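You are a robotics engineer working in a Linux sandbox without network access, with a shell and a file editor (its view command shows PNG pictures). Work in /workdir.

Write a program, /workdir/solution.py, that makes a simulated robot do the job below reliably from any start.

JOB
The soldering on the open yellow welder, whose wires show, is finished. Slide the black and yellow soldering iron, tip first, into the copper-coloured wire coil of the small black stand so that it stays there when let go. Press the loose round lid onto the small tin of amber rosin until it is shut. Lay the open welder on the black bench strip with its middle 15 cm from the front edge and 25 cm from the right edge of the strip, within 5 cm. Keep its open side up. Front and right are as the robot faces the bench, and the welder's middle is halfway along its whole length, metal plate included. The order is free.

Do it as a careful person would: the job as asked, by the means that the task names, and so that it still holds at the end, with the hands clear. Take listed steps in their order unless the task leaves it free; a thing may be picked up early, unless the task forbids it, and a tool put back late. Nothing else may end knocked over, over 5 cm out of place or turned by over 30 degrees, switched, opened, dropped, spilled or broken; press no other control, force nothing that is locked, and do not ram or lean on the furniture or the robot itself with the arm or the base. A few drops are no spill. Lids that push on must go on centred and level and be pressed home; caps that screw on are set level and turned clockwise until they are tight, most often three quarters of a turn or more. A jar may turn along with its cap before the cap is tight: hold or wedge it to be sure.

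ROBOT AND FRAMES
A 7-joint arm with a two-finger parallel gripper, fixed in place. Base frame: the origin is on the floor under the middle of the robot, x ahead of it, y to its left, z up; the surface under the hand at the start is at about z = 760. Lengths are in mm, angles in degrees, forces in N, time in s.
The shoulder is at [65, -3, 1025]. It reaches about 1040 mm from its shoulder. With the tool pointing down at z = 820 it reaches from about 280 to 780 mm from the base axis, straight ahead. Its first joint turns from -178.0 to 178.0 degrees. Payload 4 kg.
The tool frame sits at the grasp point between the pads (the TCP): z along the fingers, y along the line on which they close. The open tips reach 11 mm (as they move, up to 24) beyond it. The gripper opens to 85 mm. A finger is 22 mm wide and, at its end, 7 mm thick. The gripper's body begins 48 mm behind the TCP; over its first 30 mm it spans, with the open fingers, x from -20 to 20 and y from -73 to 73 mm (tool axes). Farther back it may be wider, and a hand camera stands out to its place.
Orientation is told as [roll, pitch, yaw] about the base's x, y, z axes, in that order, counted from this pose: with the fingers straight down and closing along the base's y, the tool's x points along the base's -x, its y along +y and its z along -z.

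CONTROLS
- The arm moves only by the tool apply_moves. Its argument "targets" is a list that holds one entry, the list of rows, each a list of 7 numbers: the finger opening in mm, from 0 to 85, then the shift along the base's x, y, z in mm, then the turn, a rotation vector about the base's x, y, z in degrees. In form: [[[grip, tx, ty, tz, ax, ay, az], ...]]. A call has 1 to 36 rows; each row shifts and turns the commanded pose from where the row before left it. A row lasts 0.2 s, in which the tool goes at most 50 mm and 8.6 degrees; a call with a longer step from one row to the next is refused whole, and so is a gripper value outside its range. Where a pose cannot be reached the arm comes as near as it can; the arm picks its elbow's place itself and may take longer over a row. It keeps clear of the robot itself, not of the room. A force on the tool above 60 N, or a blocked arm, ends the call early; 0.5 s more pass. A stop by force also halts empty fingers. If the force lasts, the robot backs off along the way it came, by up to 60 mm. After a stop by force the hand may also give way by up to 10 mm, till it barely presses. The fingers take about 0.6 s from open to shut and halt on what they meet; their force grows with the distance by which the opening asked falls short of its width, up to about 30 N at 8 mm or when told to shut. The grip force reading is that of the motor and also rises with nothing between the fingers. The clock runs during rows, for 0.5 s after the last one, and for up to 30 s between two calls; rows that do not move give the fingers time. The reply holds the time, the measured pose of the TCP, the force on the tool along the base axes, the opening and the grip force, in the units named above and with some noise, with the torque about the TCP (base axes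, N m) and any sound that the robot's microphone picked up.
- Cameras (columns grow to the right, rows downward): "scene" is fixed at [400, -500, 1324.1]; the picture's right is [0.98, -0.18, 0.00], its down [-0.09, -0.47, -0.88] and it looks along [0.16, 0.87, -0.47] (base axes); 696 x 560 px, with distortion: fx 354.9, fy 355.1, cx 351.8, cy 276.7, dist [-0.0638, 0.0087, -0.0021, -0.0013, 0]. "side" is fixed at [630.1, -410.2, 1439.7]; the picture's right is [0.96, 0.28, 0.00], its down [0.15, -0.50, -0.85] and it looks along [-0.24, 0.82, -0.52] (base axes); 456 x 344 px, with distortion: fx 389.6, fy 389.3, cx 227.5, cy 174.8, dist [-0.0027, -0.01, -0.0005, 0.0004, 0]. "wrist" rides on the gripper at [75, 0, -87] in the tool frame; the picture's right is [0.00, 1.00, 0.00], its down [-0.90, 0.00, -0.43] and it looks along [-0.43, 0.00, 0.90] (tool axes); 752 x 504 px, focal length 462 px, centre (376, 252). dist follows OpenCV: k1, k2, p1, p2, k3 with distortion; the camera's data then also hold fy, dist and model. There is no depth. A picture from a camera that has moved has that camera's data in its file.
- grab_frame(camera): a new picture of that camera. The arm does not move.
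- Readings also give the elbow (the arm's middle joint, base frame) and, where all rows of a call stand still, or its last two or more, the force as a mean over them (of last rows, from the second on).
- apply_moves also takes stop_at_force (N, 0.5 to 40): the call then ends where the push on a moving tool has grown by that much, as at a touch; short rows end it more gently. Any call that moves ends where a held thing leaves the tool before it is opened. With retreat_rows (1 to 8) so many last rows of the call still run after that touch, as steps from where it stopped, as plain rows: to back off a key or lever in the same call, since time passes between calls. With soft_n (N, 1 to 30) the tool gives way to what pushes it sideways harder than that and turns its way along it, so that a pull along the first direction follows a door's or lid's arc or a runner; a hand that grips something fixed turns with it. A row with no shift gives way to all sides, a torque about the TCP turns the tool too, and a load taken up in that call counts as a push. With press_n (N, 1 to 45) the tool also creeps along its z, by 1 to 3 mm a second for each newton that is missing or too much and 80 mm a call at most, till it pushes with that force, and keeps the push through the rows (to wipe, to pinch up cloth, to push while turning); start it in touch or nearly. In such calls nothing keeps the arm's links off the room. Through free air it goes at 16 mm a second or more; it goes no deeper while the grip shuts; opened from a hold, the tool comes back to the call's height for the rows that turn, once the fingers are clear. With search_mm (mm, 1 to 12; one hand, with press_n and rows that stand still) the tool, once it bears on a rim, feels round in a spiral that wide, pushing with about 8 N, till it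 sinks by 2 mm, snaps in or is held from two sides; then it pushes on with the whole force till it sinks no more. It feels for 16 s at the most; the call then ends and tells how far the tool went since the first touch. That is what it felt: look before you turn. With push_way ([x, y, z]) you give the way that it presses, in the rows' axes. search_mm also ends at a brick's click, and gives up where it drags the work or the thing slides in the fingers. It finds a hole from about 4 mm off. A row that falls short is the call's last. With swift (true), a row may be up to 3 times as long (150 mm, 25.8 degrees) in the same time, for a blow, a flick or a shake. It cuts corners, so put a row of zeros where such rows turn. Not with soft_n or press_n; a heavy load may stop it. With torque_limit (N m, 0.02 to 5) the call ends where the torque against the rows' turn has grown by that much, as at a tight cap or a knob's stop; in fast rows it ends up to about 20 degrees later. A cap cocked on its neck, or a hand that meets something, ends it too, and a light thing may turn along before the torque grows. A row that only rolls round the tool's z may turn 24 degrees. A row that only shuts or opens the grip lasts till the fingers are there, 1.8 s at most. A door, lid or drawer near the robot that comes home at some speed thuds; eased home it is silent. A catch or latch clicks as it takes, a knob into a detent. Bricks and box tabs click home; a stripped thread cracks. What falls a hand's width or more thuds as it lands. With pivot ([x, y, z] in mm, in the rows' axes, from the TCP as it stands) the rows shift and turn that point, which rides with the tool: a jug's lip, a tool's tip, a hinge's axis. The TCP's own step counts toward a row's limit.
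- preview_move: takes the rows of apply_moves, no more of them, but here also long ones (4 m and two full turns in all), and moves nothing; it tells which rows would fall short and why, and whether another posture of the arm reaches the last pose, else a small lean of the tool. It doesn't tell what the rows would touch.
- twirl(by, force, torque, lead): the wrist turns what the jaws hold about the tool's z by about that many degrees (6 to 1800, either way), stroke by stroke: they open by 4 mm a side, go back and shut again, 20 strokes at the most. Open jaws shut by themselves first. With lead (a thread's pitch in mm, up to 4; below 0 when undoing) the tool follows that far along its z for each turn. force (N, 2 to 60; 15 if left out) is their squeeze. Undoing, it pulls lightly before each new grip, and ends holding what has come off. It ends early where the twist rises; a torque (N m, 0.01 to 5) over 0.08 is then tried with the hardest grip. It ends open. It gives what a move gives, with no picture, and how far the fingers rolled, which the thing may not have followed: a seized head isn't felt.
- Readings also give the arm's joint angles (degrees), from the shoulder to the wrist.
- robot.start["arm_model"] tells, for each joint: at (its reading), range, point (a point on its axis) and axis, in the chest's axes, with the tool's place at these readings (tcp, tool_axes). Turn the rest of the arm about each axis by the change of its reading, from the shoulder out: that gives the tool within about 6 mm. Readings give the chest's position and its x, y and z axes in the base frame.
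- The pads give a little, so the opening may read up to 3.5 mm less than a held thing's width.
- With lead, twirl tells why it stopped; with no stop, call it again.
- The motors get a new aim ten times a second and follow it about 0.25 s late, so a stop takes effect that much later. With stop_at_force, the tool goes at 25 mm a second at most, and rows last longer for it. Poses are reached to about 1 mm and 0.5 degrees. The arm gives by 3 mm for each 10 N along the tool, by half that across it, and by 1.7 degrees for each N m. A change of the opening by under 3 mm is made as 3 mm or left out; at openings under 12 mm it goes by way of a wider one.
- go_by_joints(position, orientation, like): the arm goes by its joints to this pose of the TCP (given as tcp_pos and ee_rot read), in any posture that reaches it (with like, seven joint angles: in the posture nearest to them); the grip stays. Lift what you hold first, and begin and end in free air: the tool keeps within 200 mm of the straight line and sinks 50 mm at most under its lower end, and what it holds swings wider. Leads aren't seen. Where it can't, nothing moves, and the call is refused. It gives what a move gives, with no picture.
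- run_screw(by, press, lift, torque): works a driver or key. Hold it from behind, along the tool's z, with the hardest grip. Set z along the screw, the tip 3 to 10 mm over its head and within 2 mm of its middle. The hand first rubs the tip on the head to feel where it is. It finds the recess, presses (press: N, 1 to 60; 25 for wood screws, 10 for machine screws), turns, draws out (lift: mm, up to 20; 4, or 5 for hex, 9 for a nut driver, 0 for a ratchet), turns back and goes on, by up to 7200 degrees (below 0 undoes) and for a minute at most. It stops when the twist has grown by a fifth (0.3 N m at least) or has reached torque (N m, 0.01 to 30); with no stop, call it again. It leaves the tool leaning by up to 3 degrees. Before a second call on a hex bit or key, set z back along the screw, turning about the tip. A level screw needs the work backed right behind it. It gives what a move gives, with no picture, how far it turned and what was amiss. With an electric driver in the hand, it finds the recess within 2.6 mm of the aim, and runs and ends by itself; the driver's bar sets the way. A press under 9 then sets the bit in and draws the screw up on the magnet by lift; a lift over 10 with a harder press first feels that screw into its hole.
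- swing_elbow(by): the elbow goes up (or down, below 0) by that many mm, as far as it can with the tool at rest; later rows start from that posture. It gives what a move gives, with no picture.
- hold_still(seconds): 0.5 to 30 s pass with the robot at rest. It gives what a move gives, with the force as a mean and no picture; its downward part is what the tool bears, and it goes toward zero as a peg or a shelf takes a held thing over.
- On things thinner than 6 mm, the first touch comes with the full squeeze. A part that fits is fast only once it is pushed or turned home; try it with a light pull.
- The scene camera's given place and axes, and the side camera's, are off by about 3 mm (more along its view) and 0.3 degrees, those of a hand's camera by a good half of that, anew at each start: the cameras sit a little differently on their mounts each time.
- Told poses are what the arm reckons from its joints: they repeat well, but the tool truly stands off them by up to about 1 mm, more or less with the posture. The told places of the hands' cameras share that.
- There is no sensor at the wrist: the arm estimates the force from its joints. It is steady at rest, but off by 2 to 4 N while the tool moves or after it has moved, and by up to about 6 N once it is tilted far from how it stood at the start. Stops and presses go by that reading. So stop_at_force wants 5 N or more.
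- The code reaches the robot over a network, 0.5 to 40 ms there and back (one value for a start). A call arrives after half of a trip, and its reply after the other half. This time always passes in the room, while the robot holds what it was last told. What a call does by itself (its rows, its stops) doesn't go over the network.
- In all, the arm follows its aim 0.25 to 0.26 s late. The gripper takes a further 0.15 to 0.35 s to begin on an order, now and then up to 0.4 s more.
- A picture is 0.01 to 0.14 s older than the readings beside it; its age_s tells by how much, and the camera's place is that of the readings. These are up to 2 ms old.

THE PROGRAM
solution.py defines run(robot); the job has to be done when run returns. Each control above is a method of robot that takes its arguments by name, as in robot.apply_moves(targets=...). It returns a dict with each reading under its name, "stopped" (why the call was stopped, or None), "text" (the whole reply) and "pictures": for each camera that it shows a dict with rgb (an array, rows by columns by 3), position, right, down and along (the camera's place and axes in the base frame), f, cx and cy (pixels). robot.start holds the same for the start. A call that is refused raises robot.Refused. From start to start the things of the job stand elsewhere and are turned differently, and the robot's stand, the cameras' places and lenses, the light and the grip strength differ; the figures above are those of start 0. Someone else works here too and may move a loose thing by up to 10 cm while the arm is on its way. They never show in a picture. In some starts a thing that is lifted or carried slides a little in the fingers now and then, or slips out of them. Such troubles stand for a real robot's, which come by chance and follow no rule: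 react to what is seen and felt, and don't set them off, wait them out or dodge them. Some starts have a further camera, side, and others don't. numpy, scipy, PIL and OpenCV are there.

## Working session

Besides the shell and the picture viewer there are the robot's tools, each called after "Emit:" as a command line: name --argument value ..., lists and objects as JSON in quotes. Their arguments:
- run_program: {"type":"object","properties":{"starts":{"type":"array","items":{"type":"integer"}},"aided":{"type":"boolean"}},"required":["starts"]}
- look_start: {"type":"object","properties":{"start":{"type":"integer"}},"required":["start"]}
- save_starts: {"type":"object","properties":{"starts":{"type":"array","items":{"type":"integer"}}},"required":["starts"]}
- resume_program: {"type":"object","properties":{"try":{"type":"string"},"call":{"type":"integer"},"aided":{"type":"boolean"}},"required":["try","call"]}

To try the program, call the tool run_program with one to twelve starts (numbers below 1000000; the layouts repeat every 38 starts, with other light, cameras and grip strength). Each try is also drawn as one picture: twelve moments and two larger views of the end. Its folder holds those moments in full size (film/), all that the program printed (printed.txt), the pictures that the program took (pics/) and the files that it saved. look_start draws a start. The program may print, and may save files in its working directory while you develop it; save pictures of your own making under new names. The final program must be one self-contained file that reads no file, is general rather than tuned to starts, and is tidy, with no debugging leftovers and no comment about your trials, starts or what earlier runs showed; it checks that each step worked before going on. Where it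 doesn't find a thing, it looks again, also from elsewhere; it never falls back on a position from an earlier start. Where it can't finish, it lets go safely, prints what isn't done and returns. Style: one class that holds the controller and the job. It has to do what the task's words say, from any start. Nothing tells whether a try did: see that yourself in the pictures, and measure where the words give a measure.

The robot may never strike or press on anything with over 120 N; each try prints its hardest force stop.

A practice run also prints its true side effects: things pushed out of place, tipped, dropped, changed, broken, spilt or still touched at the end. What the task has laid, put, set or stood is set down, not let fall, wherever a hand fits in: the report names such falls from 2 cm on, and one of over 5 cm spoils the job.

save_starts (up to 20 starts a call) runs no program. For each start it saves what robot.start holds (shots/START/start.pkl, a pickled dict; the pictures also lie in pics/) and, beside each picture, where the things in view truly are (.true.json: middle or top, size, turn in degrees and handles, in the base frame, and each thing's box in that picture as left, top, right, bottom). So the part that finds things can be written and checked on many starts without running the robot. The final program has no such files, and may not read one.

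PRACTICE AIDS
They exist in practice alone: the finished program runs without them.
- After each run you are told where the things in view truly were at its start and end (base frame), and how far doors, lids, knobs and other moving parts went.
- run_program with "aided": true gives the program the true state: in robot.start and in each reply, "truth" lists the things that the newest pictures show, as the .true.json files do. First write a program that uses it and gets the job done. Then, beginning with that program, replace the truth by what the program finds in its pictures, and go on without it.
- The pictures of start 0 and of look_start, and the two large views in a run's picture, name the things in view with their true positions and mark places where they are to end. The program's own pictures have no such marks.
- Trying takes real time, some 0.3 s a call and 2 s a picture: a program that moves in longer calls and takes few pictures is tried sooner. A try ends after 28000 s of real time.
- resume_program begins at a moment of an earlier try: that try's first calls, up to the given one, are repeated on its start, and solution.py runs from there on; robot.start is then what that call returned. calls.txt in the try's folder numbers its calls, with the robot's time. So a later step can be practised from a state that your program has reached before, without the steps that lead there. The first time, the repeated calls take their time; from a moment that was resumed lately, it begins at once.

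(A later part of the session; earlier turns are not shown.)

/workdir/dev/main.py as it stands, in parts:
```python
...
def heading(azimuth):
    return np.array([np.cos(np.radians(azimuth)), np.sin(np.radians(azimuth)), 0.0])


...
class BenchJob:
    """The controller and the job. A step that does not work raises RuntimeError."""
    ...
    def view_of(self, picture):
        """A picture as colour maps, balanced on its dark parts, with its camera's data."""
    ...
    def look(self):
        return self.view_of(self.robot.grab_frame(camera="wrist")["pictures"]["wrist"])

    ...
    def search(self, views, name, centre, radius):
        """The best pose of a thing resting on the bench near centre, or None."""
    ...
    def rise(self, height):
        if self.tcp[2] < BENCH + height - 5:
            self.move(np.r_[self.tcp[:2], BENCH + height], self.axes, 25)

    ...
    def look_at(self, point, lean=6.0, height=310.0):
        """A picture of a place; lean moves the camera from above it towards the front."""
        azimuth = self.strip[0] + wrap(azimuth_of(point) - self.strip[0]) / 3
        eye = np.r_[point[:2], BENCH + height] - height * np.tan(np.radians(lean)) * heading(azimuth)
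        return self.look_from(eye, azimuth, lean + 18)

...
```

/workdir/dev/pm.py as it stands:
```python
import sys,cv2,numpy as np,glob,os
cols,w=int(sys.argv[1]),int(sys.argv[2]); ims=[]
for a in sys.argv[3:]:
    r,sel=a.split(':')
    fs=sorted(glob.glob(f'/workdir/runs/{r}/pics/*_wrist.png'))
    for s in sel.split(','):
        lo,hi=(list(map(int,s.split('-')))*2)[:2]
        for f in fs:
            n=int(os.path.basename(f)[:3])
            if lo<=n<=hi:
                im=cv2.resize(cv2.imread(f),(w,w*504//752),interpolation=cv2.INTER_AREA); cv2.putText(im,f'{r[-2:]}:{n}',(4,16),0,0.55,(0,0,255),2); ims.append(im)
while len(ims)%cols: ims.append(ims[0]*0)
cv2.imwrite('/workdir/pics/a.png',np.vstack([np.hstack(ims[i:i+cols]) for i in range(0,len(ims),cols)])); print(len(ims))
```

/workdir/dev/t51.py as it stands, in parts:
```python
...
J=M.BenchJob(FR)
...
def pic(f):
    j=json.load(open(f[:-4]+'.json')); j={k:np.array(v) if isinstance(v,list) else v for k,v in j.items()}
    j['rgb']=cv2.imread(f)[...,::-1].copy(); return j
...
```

Emit:
run_program --starts '[104,105,106,107,108,109,110,111,112,113,114,115]'

```text
start 104: the program ran to its end; ended at 174 s after 129 calls; force stops 0; side effects: none; picture: runs/047_start104/film.png
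truly, at the start (base frame, mm): soldering iron middle [426.0, 254.0, 773.0], turned 54.0 degrees; iron stand coil top [283.0, 494.0, 795.0], turned -136.0 degrees; rosin tin middle [108.0, 472.0, 770.0], turned -100.0 degrees; open welder middle [611.0, 294.0, 786.0], turned -34.0 degrees; black bench strip top [152.0, 491.0, 760.0], turned -45.0 degrees; iron cord middle [679.0, 502.0, 1037.0]; short screw middle [449.0, 442.0, 762.0], turned -25.0 degrees; short screw middle [550.0, 467.0, 762.0], turned -49.0 degrees; housing screw middle [578.0, 441.0, 762.0], turned 85.0 degrees; housing screw middle [567.0, 457.0, 762.0], turned 42.0 degrees; long-nose pliers middle [481.0, 529.0, 766.0], turned 10.0 degrees; solder wire middle [625.0, 395.0, 761.0], turned -45.0 degrees; iron stand middle [262.0, 474.0, 804.0], turned -45.0 degrees; short screw middle [615.0, 447.0, 762.0], turned -28.0 degrees; pliers handle middle [453.0, 551.0, 766.0], turned to 0.0 degrees (shut 0.0, open 28.0); stripped cord end middle [655.0, 206.0, 763.0], turned 162.0 degrees
truly, at the end (base frame, mm): soldering iron middle [230.0, 443.0, 840.0], turned -49.0 degrees; iron stand coil top [283.0, 495.0, 795.0], turned -136.0 degrees; rosin tin middle [51.0, 473.0, 770.0], turned -114.0 degrees; open welder middle [471.0, 187.0, 786.0], turned -34.0 degrees; black bench strip top [152.0, 491.0, 760.0], turned -45.0 degrees; cord tail middle [710.0, 197.0, 766.0]; strain relief middle [765.0, 192.0, 768.0], turned -6.0 degrees; iron stand middle [262.0, 474.0, 804.0], turned -45.0 degrees; long-nose pliers middle [481.0, 529.0, 766.0], turned 10.0 degrees; iron cord middle [541.0, 557.0, 1055.0]; long bolt middle [767.0, 349.0, 763.0], turned -104.0 degrees
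truly, parts that move: pliers handle turns from 0 (shut) to 28 (open) degrees: 0 at the start, 0 to 0 on the way, 0 at the end
Done: the tin is shut, the iron is in its stand and the welder is in its place.

start 105: the program ran to its end; ended at 172 s after 122 calls; force stops 0; side effects: none; picture: runs/047_start105/film.png
truly, at the start (base frame, mm): soldering iron middle [426.0, 325.0, 773.0], turned 54.0 degrees; iron stand coil top [283.0, 565.0, 795.0], turned -136.0 degrees; rosin tin middle [141.0, 554.0, 770.0], turned -150.0 degrees; open welder middle [611.0, 365.0, 786.0], turned -34.0 degrees; black bench strip top [152.0, 562.0, 760.0], turned -45.0 degrees; iron stand middle [262.0, 544.0, 804.0], turned -45.0 degrees; short screw middle [449.0, 513.0, 762.0], turned -25.0 degrees; long-nose pliers middle [481.0, 599.0, 766.0], turned 10.0 degrees; heater plate middle [287.0, 699.0, 771.0], turned -47.0 degrees; pliers handle middle [453.0, 622.0, 766.0], turned to 0.0 degrees (shut 0.0, open 28.0); rosin tin lid middle [21.0, 615.0, 764.0], turned -45.0 degrees
truly, at the end (base frame, mm): soldering iron middle [230.0, 514.0, 840.0], turned -49.0 degrees; iron stand coil top [283.0, 565.0, 795.0], turned -136.0 degrees; rosin tin middle [145.0, 559.0, 770.0], turned -151.0 degrees; open welder middle [471.0, 255.0, 786.0], turned -34.0 degrees; black bench strip top [152.0, 562.0, 760.0], turned -45.0 degrees; stripped cord end middle [655.0, 277.0, 763.0], turned 162.0 degrees; cord tail middle [710.0, 268.0, 766.0]; solder wire middle [625.0, 466.0, 761.0], turned -45.0 degrees; strain relief middle [765.0, 262.0, 768.0], turned -6.0 degrees; iron stand middle [261.0, 545.0, 804.0], turned -45.0 degrees; long-nose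 pliers middle [481.0, 599.0, 766.0], turned 10.0 degrees; long bolt middle [799.0, 294.0, 763.0], turned 64.0 degrees; iron cord middle [543.0, 628.0, 1057.0]; long bolt middle [751.0, 438.0, 763.0], turned -154.0 degrees; long bolt middle [819.0, 254.0, 763.0], turned -85.0 degrees; long bolt middle [807.0, 326.0, 763.0], turned -122.0 degrees
truly, parts that move: pliers handle turns from 0 (shut) to 28 (open) degrees: 0 at the start, 0 to 0 on the way, 0 at the end
Done: the tin is shut, the iron is in its stand and the welder is in its place.

start 106: the program ran to its end; ended at 167 s after 124 calls; force stops 0; side effects: none; picture: runs/047_start106/film.png
truly, at the start (base frame, mm): soldering iron middle [462.0, 290.0, 773.0], turned 54.0 degrees; iron stand coil top [318.0, 530.0, 795.0], turned -136.0 degrees; rosin tin middle [134.0, 474.0, 770.0], turned -4.0 degrees; open welder middle [646.0, 330.0, 786.0], turned -34.0 degrees; black bench strip top [187.0, 527.0, 760.0], turned -45.0 degrees; stripped cord end middle [690.0, 241.0, 763.0], turned 162.0 degrees
truly, at the end (base frame, mm): soldering iron middle [265.0, 478.0, 840.0], turned -49.0 degrees; iron stand coil top [318.0, 530.0, 795.0], turned -136.0 degrees; rosin tin middle [135.0, 480.0, 770.0], turned -3.0 degrees; open welder middle [505.0, 220.0, 786.0], turned -34.0 degrees; black bench strip top [187.0, 527.0, 760.0], turned -45.0 degrees; cord tail middle [745.0, 232.0, 766.0]; strain relief middle [800.0, 227.0, 768.0], turned -6.0 degrees; iron stand middle [297.0, 509.0, 804.0], turned -45.0 degrees; long-nose pliers middle [516.0, 564.0, 766.0], turned 10.0 degrees; long bolt middle [834.0, 258.0, 763.0], turned 64.0 degrees; iron cord middle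 [578.0, 592.0, 1057.0]; long bolt middle [802.0, 385.0, 763.0], turned -104.0 degrees
truly, parts that move: pliers handle turns from 0 (shut) to 28 (open) degrees: 0 at the start, 0 to 0 on the way, 0 at the end
Done: the tin is shut, the iron is in its stand and the welder is in its place.

start 107: the program ran to its end; ended at 224 s after 164 calls; force stops 0; side effects: none; picture: runs/047_start107/film.png
truly, at the start (base frame, mm): soldering iron middle [497.0, 325.0, 773.0], turned 54.0 degrees; iron stand coil top [354.0, 565.0, 795.0], turned -136.0 degrees; rosin tin middle [189.0, 708.0, 770.0], turned -103.0 degrees; open welder middle [681.0, 365.0, 786.0], turned -34.0 degrees; black bench strip top [223.0, 562.0, 760.0], turned -45.0 degrees; rosin tin lid middle [92.0, 615.0, 764.0], turned -45.0 degrees; iron stand middle [332.0, 545.0, 804.0], turned -45.0 degrees
truly, at the end (base frame, mm): soldering iron middle [300.0, 514.0, 840.0], turned -47.0 degrees; iron stand coil top [353.0, 566.0, 795.0], turned -136.0 degrees; rosin tin middle [190.0, 714.0, 770.0], turned -104.0 degrees; open welder middle [540.0, 253.0, 786.0], turned -33.0 degrees; black bench strip top [223.0, 562.0, 760.0], turned -45.0 degrees; stripped cord end middle [726.0, 277.0, 763.0], turned 162.0 degrees; cord tail middle [781.0, 268.0, 766.0]; solder wire middle [696.0, 466.0, 761.0], turned -45.0 degrees; strain relief middle [835.0, 263.0, 768.0], turned -6.0 degrees; iron stand middle [332.0, 545.0, 804.0], turned -45.0 degrees; long-nose pliers middle [552.0, 600.0, 766.0], turned 10.0 degrees; long bolt middle [869.0, 294.0, 763.0], turned 64.0 degrees; iron cord middle [614.0, 628.0, 1058.0]; long bolt middle [821.0, 439.0, 763.0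], turned -154.0 degrees; long bolt middle [890.0, 255.0, 763.0], turned -85.0 degrees; long bolt middle [877.0, 326.0, 763.0], turned -122.0 degrees
truly, parts that move: pliers handle turns from 0 (shut) to 28 (open) degrees: 0 at the start, 0 to 0 on the way, 0 at the end
Setback: the lid does not go over the rim.
Done: the tin is shut, the iron is in its stand and the welder is in its place.

start 108: the program ran to its end; ended at 183 s after 124 calls; force stops 0; side effects: none; picture: runs/047_start108/film.png
truly, at the start (base frame, mm): soldering iron middle [497.0, 255.0, 773.0], turned 54.0 degrees; iron stand coil top [354.0, 495.0, 795.0], turned -136.0 degrees; rosin tin middle [61.0, 692.0, 770.0], turned 59.0 degrees; open welder middle [681.0, 294.0, 786.0], turned -34.0 degrees; black bench strip top [223.0, 492.0, 760.0], turned -45.0 degrees; stripped cord end middle [726.0, 206.0, 763.0], turned 162.0 degrees; cord tail middle [781.0, 197.0, 766.0]; strain relief middle [835.0, 192.0, 768.0], turned -6.0 degrees
truly, at the end (base frame, mm): soldering iron middle [300.0, 443.0, 840.0], turned -49.0 degrees; iron stand coil top [353.0, 495.0, 795.0], turned -136.0 degrees; rosin tin middle [60.0, 696.0, 770.0], turned 61.0 degrees; open welder middle [535.0, 184.0, 786.0], turned -34.0 degrees; black bench strip top [223.0, 492.0, 760.0], turned -45.0 degrees; stripped cord end middle [726.0, 206.0, 763.0], turned 162.0 degrees; cord tail middle [781.0, 197.0, 766.0]; solder wire middle [696.0, 396.0, 761.0], turned -45.0 degrees; strain relief middle [835.0, 192.0, 768.0], turned -6.0 degrees; iron stand middle [332.0, 474.0, 804.0], turned -45.0 degrees; long-nose pliers middle [552.0, 529.0, 766.0], turned 10.0 degrees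; long bolt middle [869.0, 223.0, 763.0], turned 64.0 degrees; iron cord middle [614.0, 557.0, 1058.0]
truly, parts that move: pliers handle turns from 0 (shut) to 28 (open) degrees: 0 at the start, 0 to 0 on the way, 0 at the end
Done: the tin is shut, the iron is in its stand and the welder is in its place.

start 109: the program ran to its end; ended at 177 s after 123 calls; force stops 0; side effects: none; picture: runs/047_start109/film.png
truly, at the start (base frame, mm): soldering iron middle [462.0, 290.0, 773.0], turned 54.0 degrees; iron stand coil top [318.0, 530.0, 795.0], turned -136.0 degrees; rosin tin middle [-10.0, 631.0, 770.0], turned -129.0 degrees; open welder middle [646.0, 330.0, 786.0], turned -34.0 degrees; black bench strip top [187.0, 527.0, 760.0], turned -45.0 degrees; stripped cord end middle [690.0, 242.0, 763.0], turned 162.0 degrees; cord tail middle [745.0, 233.0, 766.0]; short screw middle [484.0, 478.0, 762.0], turned -25.0 degrees; solder wire middle [660.0, 431.0, 761.0], turned -45.0 degrees
truly, at the end (base frame, mm): soldering iron middle [265.0, 478.0, 840.0], turned -50.0 degrees; iron stand coil top [318.0, 530.0, 795.0], turned -136.0 degrees; rosin tin middle [-11.0, 636.0, 770.0], turned -129.0 degrees; open welder middle [508.0, 221.0, 786.0], turned -34.0 degrees; black bench strip top [187.0, 527.0, 760.0], turned -45.0 degrees; cord tail middle [745.0, 233.0, 766.0]; strain relief middle [800.0, 227.0, 768.0], turned -6.0 degrees; iron stand middle [297.0, 509.0, 804.0], turned -45.0 degrees; long-nose pliers middle [516.0, 564.0, 766.0], turned 10.0 degrees; long bolt middle [834.0, 259.0, 763.0], turned 64.0 degrees; iron cord middle [576.0, 593.0, 1054.0]; long bolt middle [802.0, 385.0, 763.0], turned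 -104.0 degrees; long bolt middle [807.0, 371.0, 763.0], turned 74.0 degrees
truly, parts that move: pliers handle turns from 0 (shut) to 28 (open) degrees: 0 at the start, 0 to 0 on the way, 0 at the end
Done: the tin is shut, the iron is in its stand and the welder is in its place.

start 110: the program ran to its end; ended at 231 s after 157 calls; force stops 0; side effects: none; picture: runs/047_start110/film.png
truly, at the start (base frame, mm): soldering iron middle [426.0, 254.0, 773.0], turned 54.0 degrees; iron stand coil top [283.0, 495.0, 795.0], turned -136.0 degrees; rosin tin middle [186.0, 564.0, 770.0], turned -166.0 degrees; open welder middle [611.0, 294.0, 786.0], turned -34.0 degrees; black bench strip top [152.0, 491.0, 760.0], turned -45.0 degrees; stripped cord end middle [655.0, 206.0, 763.0], turned 162.0 degrees; cord tail middle [710.0, 197.0, 766.0]
truly, at the end (base frame, mm): soldering iron middle [230.0, 443.0, 840.0], turned -46.0 degrees; iron stand coil top [283.0, 495.0, 795.0], turned -136.0 degrees; rosin tin middle [187.0, 570.0, 770.0], turned -166.0 degrees; open welder middle [471.0, 187.0, 786.0], turned -34.0 degrees; black bench strip top [152.0, 491.0, 760.0], turned -45.0 degrees; stripped cord end middle [655.0, 206.0, 763.0], turned 162.0 degrees; cord tail middle [710.0, 197.0, 766.0]; strain relief middle [765.0, 192.0, 768.0], turned -6.0 degrees; iron stand middle [261.0, 474.0, 804.0], turned -45.0 degrees; long-nose pliers middle [481.0, 529.0, 766.0], turned 10.0 degrees; long bolt middle [799.0, 223.0, 763.0], turned 64.0 degrees; iron cord middle [543.0, 557.0, 1058.0]; long bolt middle [767.0, 349.0, 763.0], turned -104.0 degrees; long bolt middle [807.0, 256.0, 763.0], turned -122.0 degrees; long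 bolt middle [771.0, 336.0, 763.0], turned 74.0 degrees; long bolt middle [819.0, 184.0, 763.0], turned -85.0 degrees
truly, parts that move: pliers handle turns from 0 (shut) to 28 (open) degrees: 0 at the start, 0 to 0 on the way, 0 at the end
Setback: the iron slipped out of the fingers.
Setback: the iron slipped out of the fingers.
Done: the tin is shut, the iron is in its stand and the welder is in its place.

start 111: the program ran to its end; ended at 174 s after 122 calls; force stops 0; side effects: none; picture: runs/047_start111/film.png
truly, at the start (base frame, mm): soldering iron middle [462.0, 290.0, 773.0], turned 54.0 degrees; iron stand coil top [318.0, 530.0, 795.0], turned -136.0 degrees; rosin tin middle [71.0, 704.0, 770.0], turned 89.0 degrees; open welder middle [646.0, 330.0, 786.0], turned -34.0 degrees; black bench strip top [187.0, 527.0, 760.0], turned -45.0 degrees; iron stand middle [297.0, 509.0, 804.0], turned -45.0 degrees; short screw middle [484.0, 477.0, 762.0], turned -25.0 degrees; long-nose pliers middle [516.0, 564.0, 766.0], turned 10.0 degrees; pliers handle middle [488.0, 587.0, 766.0], turned to 0.0 degrees (shut 0.0, open 28.0); short screw middle [585.0, 502.0, 762.0], turned -49.0 degrees; heater plate middle [322.0, 664.0, 771.0], turned -47.0 degrees; housing screw middle [603.0, 492.0, 762.0], turned 42.0 degrees; housing screw middle [614.0, 476.0, 762.0], turned 85.0 degrees; solder wire middle [661.0, 431.0, 761.0], turned -45.0 degrees; rosin tin lid middle [57.0, 580.0, 764.0], turned -45.0 degrees; iron cord middle [714.0, 538.0, 1037.0]
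truly, at the end (base frame, mm): soldering iron middle [265.0, 478.0, 840.0], turned -49.0 degrees; iron stand coil top [318.0, 530.0, 795.0], turned -136.0 degrees; rosin tin middle [71.0, 710.0, 770.0], turned 88.0 degrees; open welder middle [504.0, 222.0, 786.0], turned -33.0 degrees; black bench strip top [187.0, 527.0, 760.0], turned -45.0 degrees; stripped cord end middle [690.0, 241.0, 763.0], turned 162.0 degrees; cord tail middle [745.0, 232.0, 766.0]; solder wire middle [661.0, 431.0, 761.0], turned -45.0 degrees; strain relief middle [800.0, 227.0, 768.0], turned -6.0 degrees; iron stand middle [297.0, 509.0, 804.0], turned -45.0 degrees; long-nose pliers middle [516.0, 564.0, 766.0], turned 10.0 degrees; long bolt middle [834.0, 258.0, 763.0], turned 64.0 degrees; iron cord middle [577.0, 593.0, 1054.0]; long bolt middle [786.0, 403.0, 763.0], turned -154.0 degrees
truly, parts that move: pliers handle turns from 0 (shut) to 28 (open) degrees: 0 at the start, 0 to 0 on the way, 0 at the end
Done: the tin is shut, the iron is in its stand and the welder is in its place.

start 112: the program ran to its end; ended at 175 s after 122 calls; force stops 0; side effects: none; picture: runs/047_start112/film.png
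truly, at the start (base frame, mm): soldering iron middle [426.0, 254.0, 773.0], turned 54.0 degrees; iron stand coil top [283.0, 494.0, 795.0], turned -136.0 degrees; rosin tin middle [122.0, 432.0, 770.0], turned 85.0 degrees; open welder middle [611.0, 294.0, 786.0], turned -34.0 degrees; black bench strip top [152.0, 491.0, 760.0], turned -45.0 degrees; iron stand middle [262.0, 474.0, 804.0], turned -45.0 degrees; short screw middle [449.0, 442.0, 762.0], turned -25.0 degrees; heater plate middle [287.0, 629.0, 771.0], turned -47.0 degrees; rosin tin lid middle [21.0, 544.0, 764.0], turned -45.0 degrees; long-nose pliers middle [481.0, 529.0, 766.0], turned 10.0 degrees; pliers handle middle [453.0, 551.0, 766.0], turned to 0.0 degrees (shut 0.0, open 28.0); heater plate middle [349.0, 665.0, 771.0], turned -45.0 degrees
truly, at the end (base frame, mm): soldering iron middle [230.0, 443.0, 840.0], turned -49.0 degrees; iron stand coil top [283.0, 495.0, 795.0], turned -136.0 degrees; rosin tin middle [122.0, 437.0, 770.0], turned 86.0 degrees; open welder middle [467.0, 182.0, 786.0], turned -34.0 degrees; black bench strip top [152.0, 491.0, 760.0], turned -45.0 degrees; cord tail middle [710.0, 197.0, 766.0]; strain relief middle [765.0, 192.0, 768.0], turned -6.0 degrees; iron stand middle [261.0, 474.0, 804.0], turned -45.0 degrees; long-nose pliers middle [481.0, 529.0, 766.0], turned 10.0 degrees; iron cord middle [543.0, 557.0, 1058.0]
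truly, parts that move: pliers handle turns from 0 (shut) to 28 (open) degrees: 0 at the start, 0 to 0 on the way, 0 at the end; iron socket switch turns from -12 (shut) to 12 (open) degrees: -12 at the start, -12 to -12 on the way, -12 at the end
Done: the tin is shut, the iron is in its stand and the welder is in its place.

start 113: the program ran to its end; ended at 190 s after 134 calls; force stops 0; side effects: none; picture: runs/047_start113/film.png
truly, at the start (base frame, mm): soldering iron middle [461.0, 361.0, 773.0], turned 54.0 degrees; iron stand coil top [318.0, 601.0, 795.0], turned -136.0 degrees; rosin tin middle [211.0, 465.0, 770.0], turned 32.0 degrees; open welder middle [646.0, 401.0, 786.0], turned -34.0 degrees; black bench strip top [187.0, 598.0, 760.0], turned -45.0 degrees; rosin tin lid middle [56.0, 651.0, 764.0], turned -45.0 degrees
truly, at the end (base frame, mm): soldering iron middle [265.0, 549.0, 840.0], turned -49.0 degrees; iron stand coil top [318.0, 601.0, 795.0], turned -136.0 degrees; rosin tin middle [213.0, 472.0, 770.0], turned 33.0 degrees; open welder middle [503.0, 288.0, 786.0], turned -34.0 degrees; black bench strip top [187.0, 598.0, 760.0], turned -45.0 degrees; stripped cord end middle [690.0, 312.0, 763.0], turned 162.0 degrees; cord tail middle [745.0, 303.0, 766.0]; rosin tin lid middle [213.0, 472.0, 779.0], turned -63.0 degrees; solder wire middle [660.0, 502.0, 761.0], turned -45.0 degrees; strain relief middle [800.0, 298.0, 768.0], turned -6.0 degrees; iron stand middle [297.0, 580.0, 804.0], turned -45.0 degrees; long-nose pliers middle [516.0, 635.0, 766.0], turned 10.0 degrees; long bolt middle [834.0, 330.0, 763.0], turned 64.0 degrees; iron cord middle [576.0, 663.0, 1055.0]; long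 bolt middle [786.0, 474.0, 763.0], turned -154.0 degrees
truly, parts that move: pliers handle turns from 0 (shut) to 28 (open) degrees: 0 at the start, 0 to 0 on the way, 0 at the end; driver bit turns from 0 (shut) to 360 (open) degrees: -0 at the start, -0 to -0 on the way, -0 at the end; driver socket switch turns from -12 (shut) to 12 (open) degrees: 12 at the start, 12 to 12 on the way, 12 at the end
Done: the tin is shut, the iron is in its stand and the welder is in its place.

start 114: the program ran to its end; ended at 200 s after 150 calls; force stops 0; side effects: none; picture: runs/047_start114/film.png
truly, at the start (base frame, mm): soldering iron middle [462.0, 290.0, 773.0], turned 54.0 degrees; iron stand coil top [318.0, 530.0, 795.0], turned -136.0 degrees; rosin tin middle [125.0, 513.0, 770.0], turned -166.0 degrees; open welder middle [646.0, 330.0, 786.0], turned -34.0 degrees; black bench strip top [187.0, 527.0, 760.0], turned -45.0 degrees; iron cord middle [714.0, 538.0, 1037.0]; stripped cord end middle [690.0, 242.0, 763.0], turned 162.0 degrees; short screw middle [484.0, 478.0, 762.0], turned -25.0 degrees; solder wire middle [660.0, 431.0, 761.0], turned -45.0 degrees; housing screw middle [613.0, 476.0, 762.0], turned 85.0 degrees; cord tail middle [745.0, 233.0, 766.0]; housing screw middle [602.0, 492.0, 762.0], turned 42.0 degrees; short screw middle [585.0, 503.0, 762.0], turned -49.0 degrees; short screw middle [650.0, 482.0, 762.0], turned -28.0 degrees; long-nose pliers middle [516.0, 564.0, 766.0], turned 10.0 degrees; iron stand middle [297.0, 509.0, 804.0], turned -45.0 degrees
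truly, at the end (base frame, mm): soldering iron middle [265.0, 479.0, 840.0], turned -50.0 degrees; iron stand coil top [318.0, 530.0, 795.0], turned -136.0 degrees; rosin tin middle [125.0, 518.0, 770.0], turned -165.0 degrees; open welder middle [506.0, 221.0, 786.0], turned -34.0 degrees; black bench strip top [187.0, 527.0, 760.0], turned -45.0 degrees; cord tail middle [745.0, 233.0, 766.0]; solder wire middle [660.0, 431.0, 761.0], turned -45.0 degrees; strain relief middle [800.0, 227.0, 768.0], turned -6.0 degrees; iron stand middle [297.0, 510.0, 804.0], turned -45.0 degrees; long-nose pliers middle [516.0, 564.0, 766.0], turned 10.0 degrees; long bolt middle [834.0, 259.0, 763.0], turned 64.0 degrees; iron cord middle [576.0, 593.0, 1054.0]; long bolt middle [842.0, 291.0, 763.0], turned -122.0 degrees; long bolt middle [802.0, 385.0, 763.0], turned -104.0 degrees
truly, parts that move: pliers handle turns from 0 (shut) to 28 (open) degrees: 0 at the start, 0 to 0 on the way, 0 at the end
Setback: the lid slipped out of the fingers.
Done: the tin is shut, the iron is in its stand and the welder is in its place.

start 115: the program ran to its end; ended at 167 s after 122 calls; force stops 0; side effects: none; picture: runs/047_start115/film.png
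truly, at the start (base frame, mm): soldering iron middle [497.0, 325.0, 773.0], turned 54.0 degrees; iron stand coil top [354.0, 565.0, 795.0], turned -136.0 degrees; rosin tin middle [235.0, 470.0, 770.0], turned 150.0 degrees; open welder middle [681.0, 365.0, 786.0], turned -34.0 degrees; black bench strip top [223.0, 562.0, 760.0], turned -45.0 degrees; iron stand middle [332.0, 544.0, 804.0], turned -45.0 degrees
truly, at the end (base frame, mm): soldering iron middle [300.0, 514.0, 840.0], turned -49.0 degrees; iron stand coil top [354.0, 565.0, 795.0], turned -136.0 degrees; rosin tin middle [237.0, 476.0, 770.0], turned 150.0 degrees; open welder middle [540.0, 254.0, 786.0], turned -34.0 degrees; black bench strip top [223.0, 562.0, 760.0], turned -45.0 degrees; stripped cord end middle [726.0, 277.0, 763.0], turned 162.0 degrees; cord tail middle [781.0, 268.0, 766.0]; strain relief middle [836.0, 262.0, 768.0], turned -6.0 degrees; rosin tin lid middle [237.0, 476.0, 779.0], turned -61.0 degrees; iron stand middle [332.0, 545.0, 804.0], turned -45.0 degrees; long-nose pliers middle [552.0, 599.0, 766.0], turned 10.0 degrees; long bolt middle [869.0, 294.0, 763.0], turned 64.0 degrees; iron cord middle [612.0, 628.0, 1054.0]; long bolt middle [822.0, 439.0, 763.0], turned -154.0 degrees
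truly, parts that move: pliers handle turns from 0 (shut) to 28 (open) degrees: 0 at the start, 0 to 0 on the way, 0 at the end
Done: the tin is shut, the iron is in its stand and the welder is in its place.
```

```bash
cd /workdir/dev; ls ../runs/047_start104/pics/*wrist.png | head -20 | xargs -n1 basename | tr '\n' ' '; python3 pm.py 4 420 047_start104:10-75; cat > t55.py <<'E'
from t51 import *
for f in sorted(glob.glob('../runs/047_start104/pics/*_wrist.png'))[1:17]:
    p=pic(f); v=J.view_of(p); r=J.search([v],'tin',np.array([90,470,780.]),150); print(f[-13:-10],p['position'],None if r is None else r[:2],round(J.last_score,2))
E
python3 t55.py; sed -n 18,48p ../runs/047_start104/calls.txt | tr '\n' ';'
```

```text
000_wrist.png 004_wrist.png 007_wrist.png 011_wrist.png 014_wrist.png 018_wrist.png 022_wrist.png 025_wrist.png 029_wrist.png 033_wrist.png 038_wrist.png 043_wrist.png 045_wrist.png 048_wrist.png 054_wrist.png 062_wrist.png 066_wrist.png 080_wrist.png 084_wrist.png 087_wrist.png 16
004 [ 435.3  330.9 1200.6] [111.22 472.49] 1.0
007 [ 482.8  144.6 1201.3] None 0.0
011 [ 340.6  309.5 1200.6] [110.77 472.35] 0.99
014 [ 178.7  449.3 1201. ] [109.95 473.75] 0.69
018 [  26.4  600.5 1201.4] [109.13 474.23] 0.64
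022 [   4.4  517.4 1071.5] [107.05 473.37] 1.0
025 [  65.5  620.8 1001.1] [107.55 473.57] 1.0
029 [  91.2  447.6 1071.3] [109.16 472.64] 1.0
033 [ 18.8 572.1 903.3] [ 50.04 469.49] 1.0
038 [ 15.2 619.9 866.1] None 0.19
043 [112.  500.  915.1] [ 52.08 468.14] 0.9
045 [113.  517.9 992.8] [ 52.14 468.59] 0.79
048 [ 54.1 495.9 915.7] [ 49.67 467.  ] 0.88
054 [ 58.5 547.1 882.7] None 0.21
062 [  34.1  445.8 1071.2] None 0.07
066 [  99.   548.6 1000.9] None 0.07
18 28.6 s grab_frame;19 31.2 s go_by_joints;20 31.9 s apply_moves;21 31.9 s grab_frame;22 34.9 s go_by_joints;23 35.6 s apply_moves;24 35.6 s grab_frame;25 35.7 s preview_move;26 37.8 s apply_moves;27 39.1 s apply_moves;28 39.1 s grab_frame;29 40.4 s apply_moves;30 42.3 s apply_moves;31 44.1 s apply_moves;32 44.1 s grab_frame;33 45.7 s apply_moves;34 45.7 s preview_move;35 48.0 s apply_moves;36 48.0 s grab_frame;37 49.7 s apply_moves;38 49.7 s grab_frame;39 51.5 s apply_moves;40 51.5 s grab_frame;41 53.0 s apply_moves;42 54.1 s apply_moves;43 57.2 s apply_moves;44 58.5 s apply_moves;45 58.5 s grab_frame;46 60.1 s apply_moves;47 61.7 s apply_moves;48 63.0 s apply_moves;
```

View /workdir/pics/a.png

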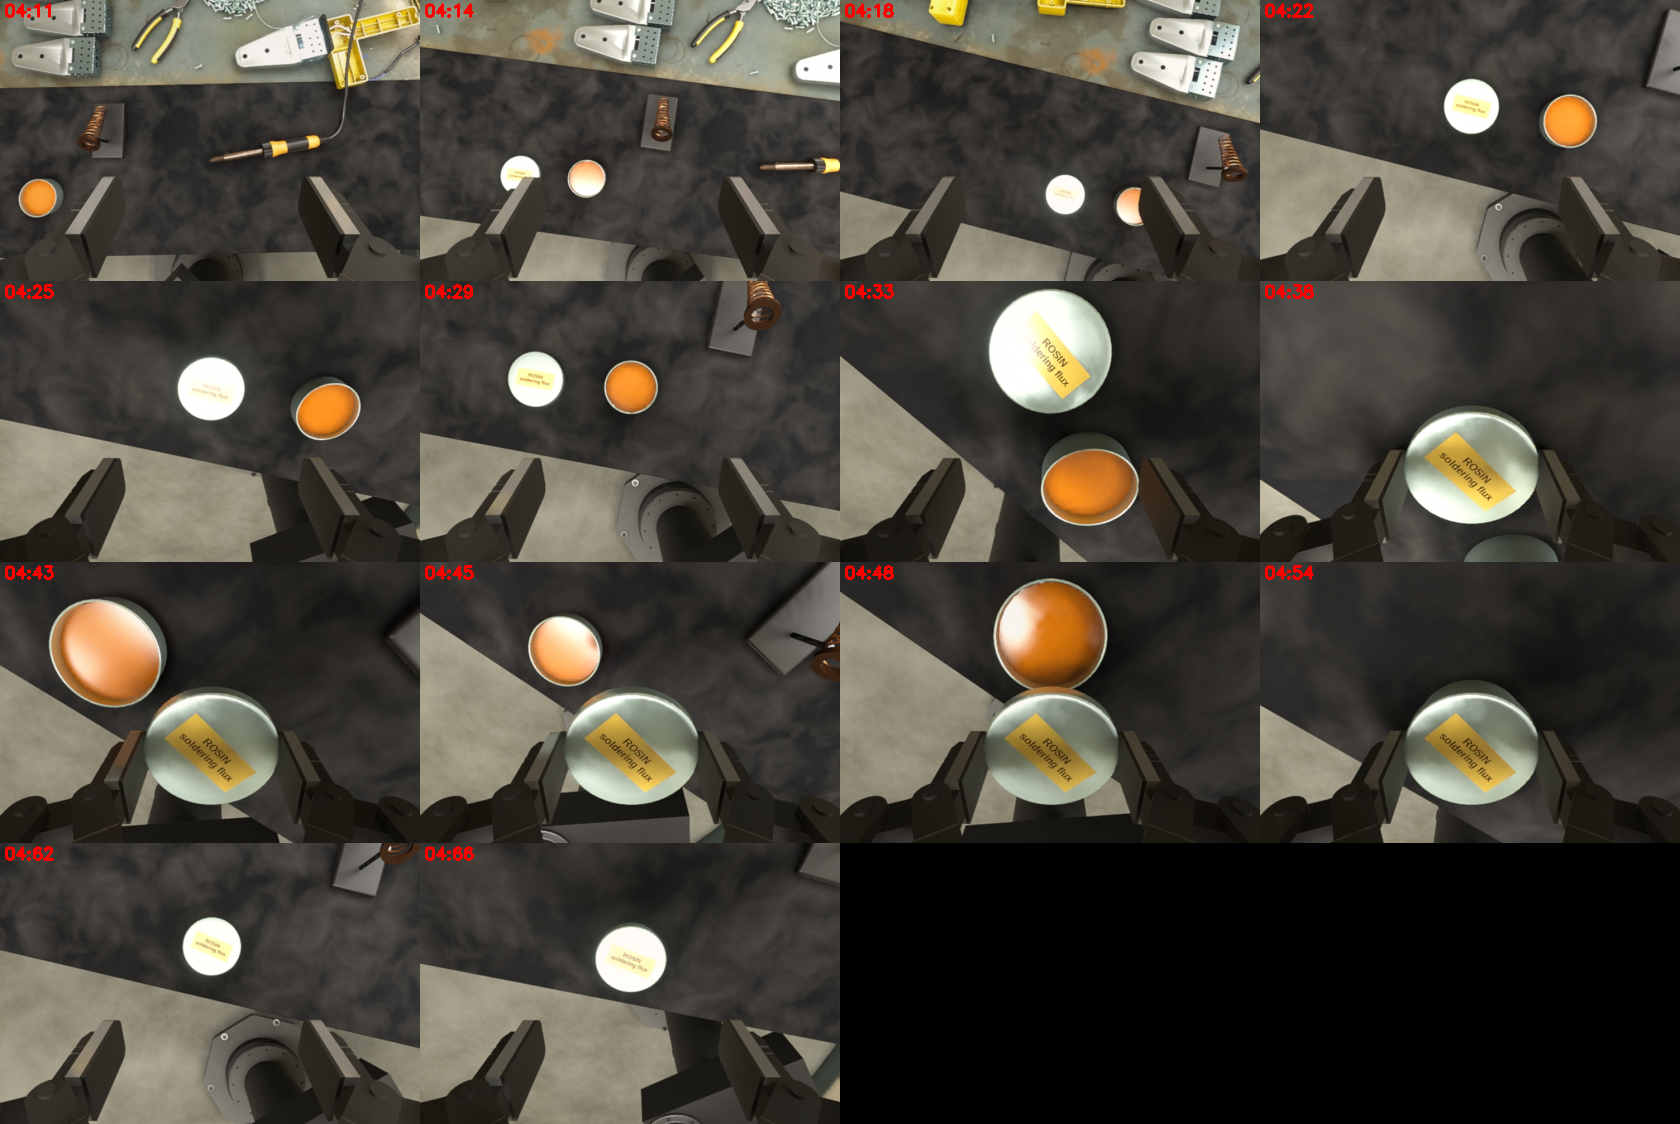

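```bash
cd /workdir/dev; cat > x_end.py <<'E'

def run(robot):
    T={}
    def up(o):
        for t in o.get('truth') or []: T[t['name']]=t
        return o
    class R:
        start=up(robot.hold_still(seconds=2)); Refused=robot.Refused
        def __getattr__(s,k): return lambda **kw: up(getattr(robot,k)(**kw))
    job=BenchJob(R()); job.look(); S=T['black bench strip']; f=S['yaw']+90; job.strip=(f,0,0); job.rise(330)
    job.look_at(np.array(T['rosin tin']['centre']),6,420)
    d=np.subtract(T['open welder']['centre'],S['top']); L=T['rosin tin lid']
    print('lid-tin',np.subtract(L['centre'],T['rosin tin']['centre']),'tilt',L['tilt'],'| welder from front %.0f, from right %.0f'%(d@heading(f)+135,670-d@heading(f-90)),'tilt',T['open welder']['tilt'],'| iron tilt',T['soldering iron']['tilt'])
E
cat main.py x_end.py > ../solution.py
```

```text
(no output)
```

Emit:
resume_program --try "047_start104" --call 129 --aided true

```text
refused: call: 1 to 127 in that try
```

Emit:
resume_program --try "047_start107" --call 164 --aided true

```text
start 107: the program ran to its end; ended at 233 s after 6 calls; force stops 0; side effects: none; picture: runs/048_start107/film.png
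truly, at the start (base frame, mm): soldering iron middle [497.0, 325.0, 773.0], turned 54.0 degrees; iron stand coil top [354.0, 565.0, 795.0], turned -136.0 degrees; rosin tin middle [189.0, 708.0, 770.0], turned -103.0 degrees; open welder middle [681.0, 365.0, 786.0], turned -34.0 degrees; black bench strip top [223.0, 562.0, 760.0], turned -45.0 degrees; rosin tin lid middle [92.0, 615.0, 764.0], turned -45.0 degrees; iron stand middle [332.0, 545.0, 804.0], turned -45.0 degrees
truly, at the end (base frame, mm): soldering iron middle [300.0, 514.0, 840.0], turned -47.0 degrees; iron stand coil top [353.0, 566.0, 795.0], turned -136.0 degrees; rosin tin middle [190.0, 714.0, 770.0], turned -104.0 degrees; open welder middle [540.0, 253.0, 786.0], turned -33.0 degrees; black bench strip top [223.0, 562.0, 760.0], turned -45.0 degrees; rosin tin lid middle [190.0, 714.0, 779.0], turned -52.0 degrees; iron stand middle [332.0, 545.0, 804.0], turned -45.0 degrees; heater plate middle [358.0, 699.0, 771.0], turned -47.0 degrees; short screw middle [123.0, 916.0, 762.0], turned 65.0 degrees; heater plate middle [419.0, 736.0, 771.0], turned -45.0 degrees; housing cover middle [310.0, 916.0, 773.0], turned -37.0 degrees; heater plate middle [438.0, 812.0, 771.0], turned -43.0 degrees; housing cover middle [144.0, 984.0, 808.0], turned -41.0 degrees
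truly, parts that move: pliers handle turns from 0 (shut) to 28 (open) degrees: 0 at the start, 0 to 0 on the way, -0 at the end
lid-tin [0. 0. 9.] tilt 0 | welder from front 141, from right 227 tilt 7 | iron tilt 60
```

```bash
cd /workdir/runs; for s in 104 105 106 108 109 110 111 112 114; do echo $s $(tail -1 047_start$s/calls.txt); done
```

```text
104 127 174.0 s grab_frame
105 122 172.2 s grab_frame
106 123 167.2 s grab_frame
108 124 182.7 s grab_frame
109 123 176.9 s grab_frame
110 156 231.3 s grab_frame
111 122 174.1 s grab_frame
112 122 174.9 s grab_frame
114 149 200.2 s grab_frame
```

Emit:
resume_program --try "047_start104" --call 127 --aided true

```text
start 104: the program crashed; ended at 179 s after 6 calls; force stops 0; side effects: none; picture: runs/049_start104/film.png
truly, at the start (base frame, mm): soldering iron middle [426.0, 254.0, 773.0], turned 54.0 degrees; iron stand coil top [283.0, 494.0, 795.0], turned -136.0 degrees; rosin tin middle [108.0, 472.0, 770.0], turned -100.0 degrees; open welder middle [611.0, 294.0, 786.0], turned -34.0 degrees; black bench strip top [152.0, 491.0, 760.0], turned -45.0 degrees; iron cord middle [679.0, 502.0, 1037.0]; short screw middle [449.0, 442.0, 762.0], turned -25.0 degrees; short screw middle [550.0, 467.0, 762.0], turned -49.0 degrees; housing screw middle [578.0, 441.0, 762.0], turned 85.0 degrees; housing screw middle [567.0, 457.0, 762.0], turned 42.0 degrees; long-nose pliers middle [481.0, 529.0, 766.0], turned 10.0 degrees; solder wire middle [625.0, 395.0, 761.0], turned -45.0 degrees; iron stand middle [262.0, 474.0, 804.0], turned -45.0 degrees; short screw middle [615.0, 447.0, 762.0], turned -28.0 degrees; pliers handle middle [453.0, 551.0, 766.0], turned to 0.0 degrees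 (shut 0.0, open 28.0); stripped cord end middle [655.0, 206.0, 763.0], turned 162.0 degrees
truly, at the end (base frame, mm): soldering iron middle [230.0, 443.0, 840.0], turned -48.0 degrees; iron stand coil top [283.0, 495.0, 795.0], turned -136.0 degrees; rosin tin middle [51.0, 473.0, 770.0], turned -114.0 degrees; open welder middle [470.0, 187.0, 786.0], turned -34.0 degrees; black bench strip top [152.0, 491.0, 760.0], turned -45.0 degrees; stripped cord end middle [655.0, 206.0, 763.0], turned 162.0 degrees; iron cord middle [543.0, 557.0, 1058.0]; cord tail middle [710.0, 197.0, 766.0]; short screw middle [449.0, 442.0, 762.0], turned -25.0 degrees
truly, parts that move: pliers handle turns from 0 (shut) to 28 (open) degrees: 0 at the start, 0 to 0 on the way, -0 at the end
Traceback (most recent call last):
  File "solution.py", line 1111, in run
    d=np.subtract(T['open welder']['centre'],S['top']); L=T['rosin tin lid']
                                                          ~^^^^^^^^^^^^^^^^^
KeyError: 'rosin tin lid'
```

Emit:
resume_program --try "047_start105" --call 122 --aided true

```text
start 105: the program ran to its end; ended at 182 s after 6 calls; force stops 0; side effects: none; picture: runs/050_start105/film.png
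truly, at the start (base frame, mm): soldering iron middle [426.0, 325.0, 773.0], turned 54.0 degrees; iron stand coil top [283.0, 565.0, 795.0], turned -136.0 degrees; rosin tin middle [141.0, 554.0, 770.0], turned -150.0 degrees; open welder middle [611.0, 365.0, 786.0], turned -34.0 degrees; black bench strip top [152.0, 562.0, 760.0], turned -45.0 degrees; iron stand middle [262.0, 544.0, 804.0], turned -45.0 degrees; short screw middle [449.0, 513.0, 762.0], turned -25.0 degrees; long-nose pliers middle [481.0, 599.0, 766.0], turned 10.0 degrees; heater plate middle [287.0, 699.0, 771.0], turned -47.0 degrees; pliers handle middle [453.0, 622.0, 766.0], turned to 0.0 degrees (shut 0.0, open 28.0); rosin tin lid middle [21.0, 615.0, 764.0], turned -45.0 degrees
truly, at the end (base frame, mm): soldering iron middle [230.0, 514.0, 840.0], turned -49.0 degrees; iron stand coil top [283.0, 565.0, 795.0], turned -136.0 degrees; rosin tin middle [145.0, 559.0, 770.0], turned -151.0 degrees; open welder middle [471.0, 255.0, 786.0], turned -34.0 degrees; black bench strip top [152.0, 562.0, 760.0], turned -45.0 degrees; rosin tin lid middle [145.0, 559.0, 779.0], turned -87.0 degrees; iron stand middle [261.0, 545.0, 804.0], turned -45.0 degrees; heater plate middle [287.0, 699.0, 771.0], turned -47.0 degrees
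truly, parts that move: pliers handle turns from 0 (shut) to 28 (open) degrees: 0 at the start, 0 to 0 on the way, 0 at the end
lid-tin [0. 0. 9.] tilt 0 | welder from front 143, from right 227 tilt 7 | iron tilt 60
```

Emit:
resume_program --try "047_start106" --call 123 --aided true

```text
start 106: the program ran to its end; ended at 177 s after 6 calls; force stops 0; side effects: none; picture: runs/051_start106/film.png
truly, at the start (base frame, mm): soldering iron middle [462.0, 290.0, 773.0], turned 54.0 degrees; iron stand coil top [318.0, 530.0, 795.0], turned -136.0 degrees; rosin tin middle [134.0, 474.0, 770.0], turned -4.0 degrees; open welder middle [646.0, 330.0, 786.0], turned -34.0 degrees; black bench strip top [187.0, 527.0, 760.0], turned -45.0 degrees; stripped cord end middle [690.0, 241.0, 763.0], turned 162.0 degrees
truly, at the end (base frame, mm): soldering iron middle [265.0, 478.0, 840.0], turned -49.0 degrees; iron stand coil top [318.0, 530.0, 795.0], turned -136.0 degrees; rosin tin middle [135.0, 480.0, 770.0], turned -3.0 degrees; open welder middle [505.0, 220.0, 786.0], turned -34.0 degrees; black bench strip top [187.0, 527.0, 760.0], turned -45.0 degrees; rosin tin lid middle [135.0, 480.0, 779.0], turned -54.0 degrees; iron stand middle [297.0, 509.0, 804.0], turned -45.0 degrees
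truly, parts that move: pliers handle turns from 0 (shut) to 28 (open) degrees: 0 at the start, 0 to 0 on the way, 0 at the end
lid-tin [0. 0. 9.] tilt 0 | welder from front 143, from right 228 tilt 7 | iron tilt 60
```

Emit:
resume_program --try "047_start108" --call 124 --aided true

```text
start 108: the program ran to its end; ended at 193 s after 6 calls; force stops 0; side effects: none; picture: runs/052_start108/film.png
truly, at the start (base frame, mm): soldering iron middle [497.0, 255.0, 773.0], turned 54.0 degrees; iron stand coil top [354.0, 495.0, 795.0], turned -136.0 degrees; rosin tin middle [61.0, 692.0, 770.0], turned 59.0 degrees; open welder middle [681.0, 294.0, 786.0], turned -34.0 degrees; black bench strip top [223.0, 492.0, 760.0], turned -45.0 degrees; stripped cord end middle [726.0, 206.0, 763.0], turned 162.0 degrees; cord tail middle [781.0, 197.0, 766.0]; strain relief middle [835.0, 192.0, 768.0], turned -6.0 degrees
truly, at the end (base frame, mm): soldering iron middle [300.0, 443.0, 840.0], turned -49.0 degrees; iron stand coil top [353.0, 495.0, 795.0], turned -136.0 degrees; rosin tin middle [60.0, 696.0, 770.0], turned 61.0 degrees; open welder middle [535.0, 184.0, 786.0], turned -34.0 degrees; black bench strip top [223.0, 492.0, 760.0], turned -45.0 degrees; rosin tin lid middle [60.0, 696.0, 779.0], turned -41.0 degrees; short screw middle [123.0, 845.0, 762.0], turned 65.0 degrees; housing cover middle [144.0, 913.0, 808.0], turned -41.0 degrees
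truly, parts that move: pliers handle turns from 0 (shut) to 28 (open) degrees: 0 at the start, 0 to 0 on the way, -0 at the end
lid-tin [0. 0. 9.] tilt 0 | welder from front 138, from right 232 tilt 7 | iron tilt 60
```

Emit:
resume_program --try "047_start109" --call 123 --aided true

```text
start 109: the program ran to its end; ended at 188 s after 6 calls; force stops 0; side effects: none; picture: runs/053_start109/film.png
truly, at the start (base frame, mm): soldering iron middle [462.0, 290.0, 773.0], turned 54.0 degrees; iron stand coil top [318.0, 530.0, 795.0], turned -136.0 degrees; rosin tin middle [-10.0, 631.0, 770.0], turned -129.0 degrees; open welder middle [646.0, 330.0, 786.0], turned -34.0 degrees; black bench strip top [187.0, 527.0, 760.0], turned -45.0 degrees; stripped cord end middle [690.0, 242.0, 763.0], turned 162.0 degrees; cord tail middle [745.0, 233.0, 766.0]; short screw middle [484.0, 478.0, 762.0], turned -25.0 degrees; solder wire middle [660.0, 431.0, 761.0], turned -45.0 degrees
truly, at the end (base frame, mm): soldering iron middle [265.0, 478.0, 840.0], turned -50.0 degrees; iron stand coil top [318.0, 530.0, 795.0], turned -136.0 degrees; rosin tin middle [-11.0, 636.0, 770.0], turned -129.0 degrees; open welder middle [508.0, 221.0, 786.0], turned -34.0 degrees; black bench strip top [187.0, 527.0, 760.0], turned -45.0 degrees; rosin tin lid middle [-11.0, 636.0, 779.0], turned -69.0 degrees
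truly, parts that move: pliers handle turns from 0 (shut) to 28 (open) degrees: 0 at the start, 0 to 0 on the way, 0 at the end
lid-tin [0. 0. 9.] tilt 0 | welder from front 146, from right 227 tilt 7 | iron tilt 60
```

Emit:
resume_program --try "047_start110" --call 156 --aided true

```text
start 110: the program ran to its end; ended at 242 s after 6 calls; force stops 0; side effects: none; picture: runs/054_start110/film.png
truly, at the start (base frame, mm): soldering iron middle [426.0, 254.0, 773.0], turned 54.0 degrees; iron stand coil top [283.0, 495.0, 795.0], turned -136.0 degrees; rosin tin middle [186.0, 564.0, 770.0], turned -166.0 degrees; open welder middle [611.0, 294.0, 786.0], turned -34.0 degrees; black bench strip top [152.0, 491.0, 760.0], turned -45.0 degrees; stripped cord end middle [655.0, 206.0, 763.0], turned 162.0 degrees; cord tail middle [710.0, 197.0, 766.0]
truly, at the end (base frame, mm): soldering iron middle [230.0, 443.0, 840.0], turned -46.0 degrees; iron stand coil top [283.0, 495.0, 795.0], turned -136.0 degrees; rosin tin middle [187.0, 570.0, 770.0], turned -166.0 degrees; open welder middle [471.0, 186.0, 786.0], turned -34.0 degrees; black bench strip top [152.0, 491.0, 760.0], turned -45.0 degrees; rosin tin lid middle [187.0, 570.0, 779.0], turned -52.0 degrees; iron stand middle [261.0, 474.0, 804.0], turned -45.0 degrees; heater plate middle [287.0, 629.0, 771.0], turned -47.0 degrees; heater plate middle [348.0, 665.0, 771.0], turned -45.0 degrees; iron cord middle [543.0, 557.0, 1058.0]; pliers handle middle [452.0, 551.0, 766.0], turned to -0.0 degrees (shut 0.0, open 28.0); long-nose pliers middle [481.0, 529.0, 766.0], turned 10.0 degrees; short screw middle [449.0, 442.0, 762.0], turned -25.0 degrees; heater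 plate middle [367.0, 742.0, 771.0], turned -43.0 degrees
truly, parts that move: pliers handle turns from 0 (shut) to 28 (open) degrees: 0 at the start, 0 to 0 on the way, -0 at the end
lid-tin [0. 0. 9.] tilt 0 | welder from front 145, from right 229 tilt 7 | iron tilt 60
```

Emit:
resume_program --try "047_start111" --call 122 --aided true

```text
start 111: the program ran to its end; ended at 184 s after 6 calls; force stops 0; side effects: none; picture: runs/055_start111/film.png
truly, at the start (base frame, mm): soldering iron middle [462.0, 290.0, 773.0], turned 54.0 degrees; iron stand coil top [318.0, 530.0, 795.0], turned -136.0 degrees; rosin tin middle [71.0, 704.0, 770.0], turned 89.0 degrees; open welder middle [646.0, 330.0, 786.0], turned -34.0 degrees; black bench strip top [187.0, 527.0, 760.0], turned -45.0 degrees; iron stand middle [297.0, 509.0, 804.0], turned -45.0 degrees; short screw middle [484.0, 477.0, 762.0], turned -25.0 degrees; long-nose pliers middle [516.0, 564.0, 766.0], turned 10.0 degrees; pliers handle middle [488.0, 587.0, 766.0], turned to 0.0 degrees (shut 0.0, open 28.0); short screw middle [585.0, 502.0, 762.0], turned -49.0 degrees; heater plate middle [322.0, 664.0, 771.0], turned -47.0 degrees; housing screw middle [603.0, 492.0, 762.0], turned 42.0 degrees; housing screw middle [614.0, 476.0, 762.0], turned 85.0 degrees; solder wire middle [661.0, 431.0, 761.0], turned -45.0 degrees; rosin tin lid middle [57.0, 580.0, 764.0], turned -45.0 degrees; iron cord middle [714.0, 538.0, 1037.0]
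truly, at the end (base frame, mm): soldering iron middle [265.0, 478.0, 840.0], turned -49.0 degrees; iron stand coil top [318.0, 530.0, 795.0], turned -136.0 degrees; rosin tin middle [71.0, 710.0, 770.0], turned 88.0 degrees; open welder middle [504.0, 222.0, 786.0], turned -33.0 degrees; black bench strip top [187.0, 527.0, 760.0], turned -45.0 degrees; rosin tin lid middle [71.0, 710.0, 779.0], turned -46.0 degrees; short screw middle [88.0, 880.0, 762.0], turned 65.0 degrees; heater plate middle [322.0, 664.0, 771.0], turned -47.0 degrees; iron stand middle [297.0, 509.0, 804.0], turned -45.0 degrees; housing cover middle [109.0, 949.0, 808.0], turned -41.0 degrees; housing cover middle [275.0, 881.0, 773.0], turned -37.0 degrees
truly, parts that move: pliers handle turns from 0 (shut) to 28 (open) degrees: 0 at the start, 0 to 0 on the way, 0 at the end
lid-tin [0. 0. 9.] tilt 0 | welder from front 143, from right 230 tilt 7 | iron tilt 60
```

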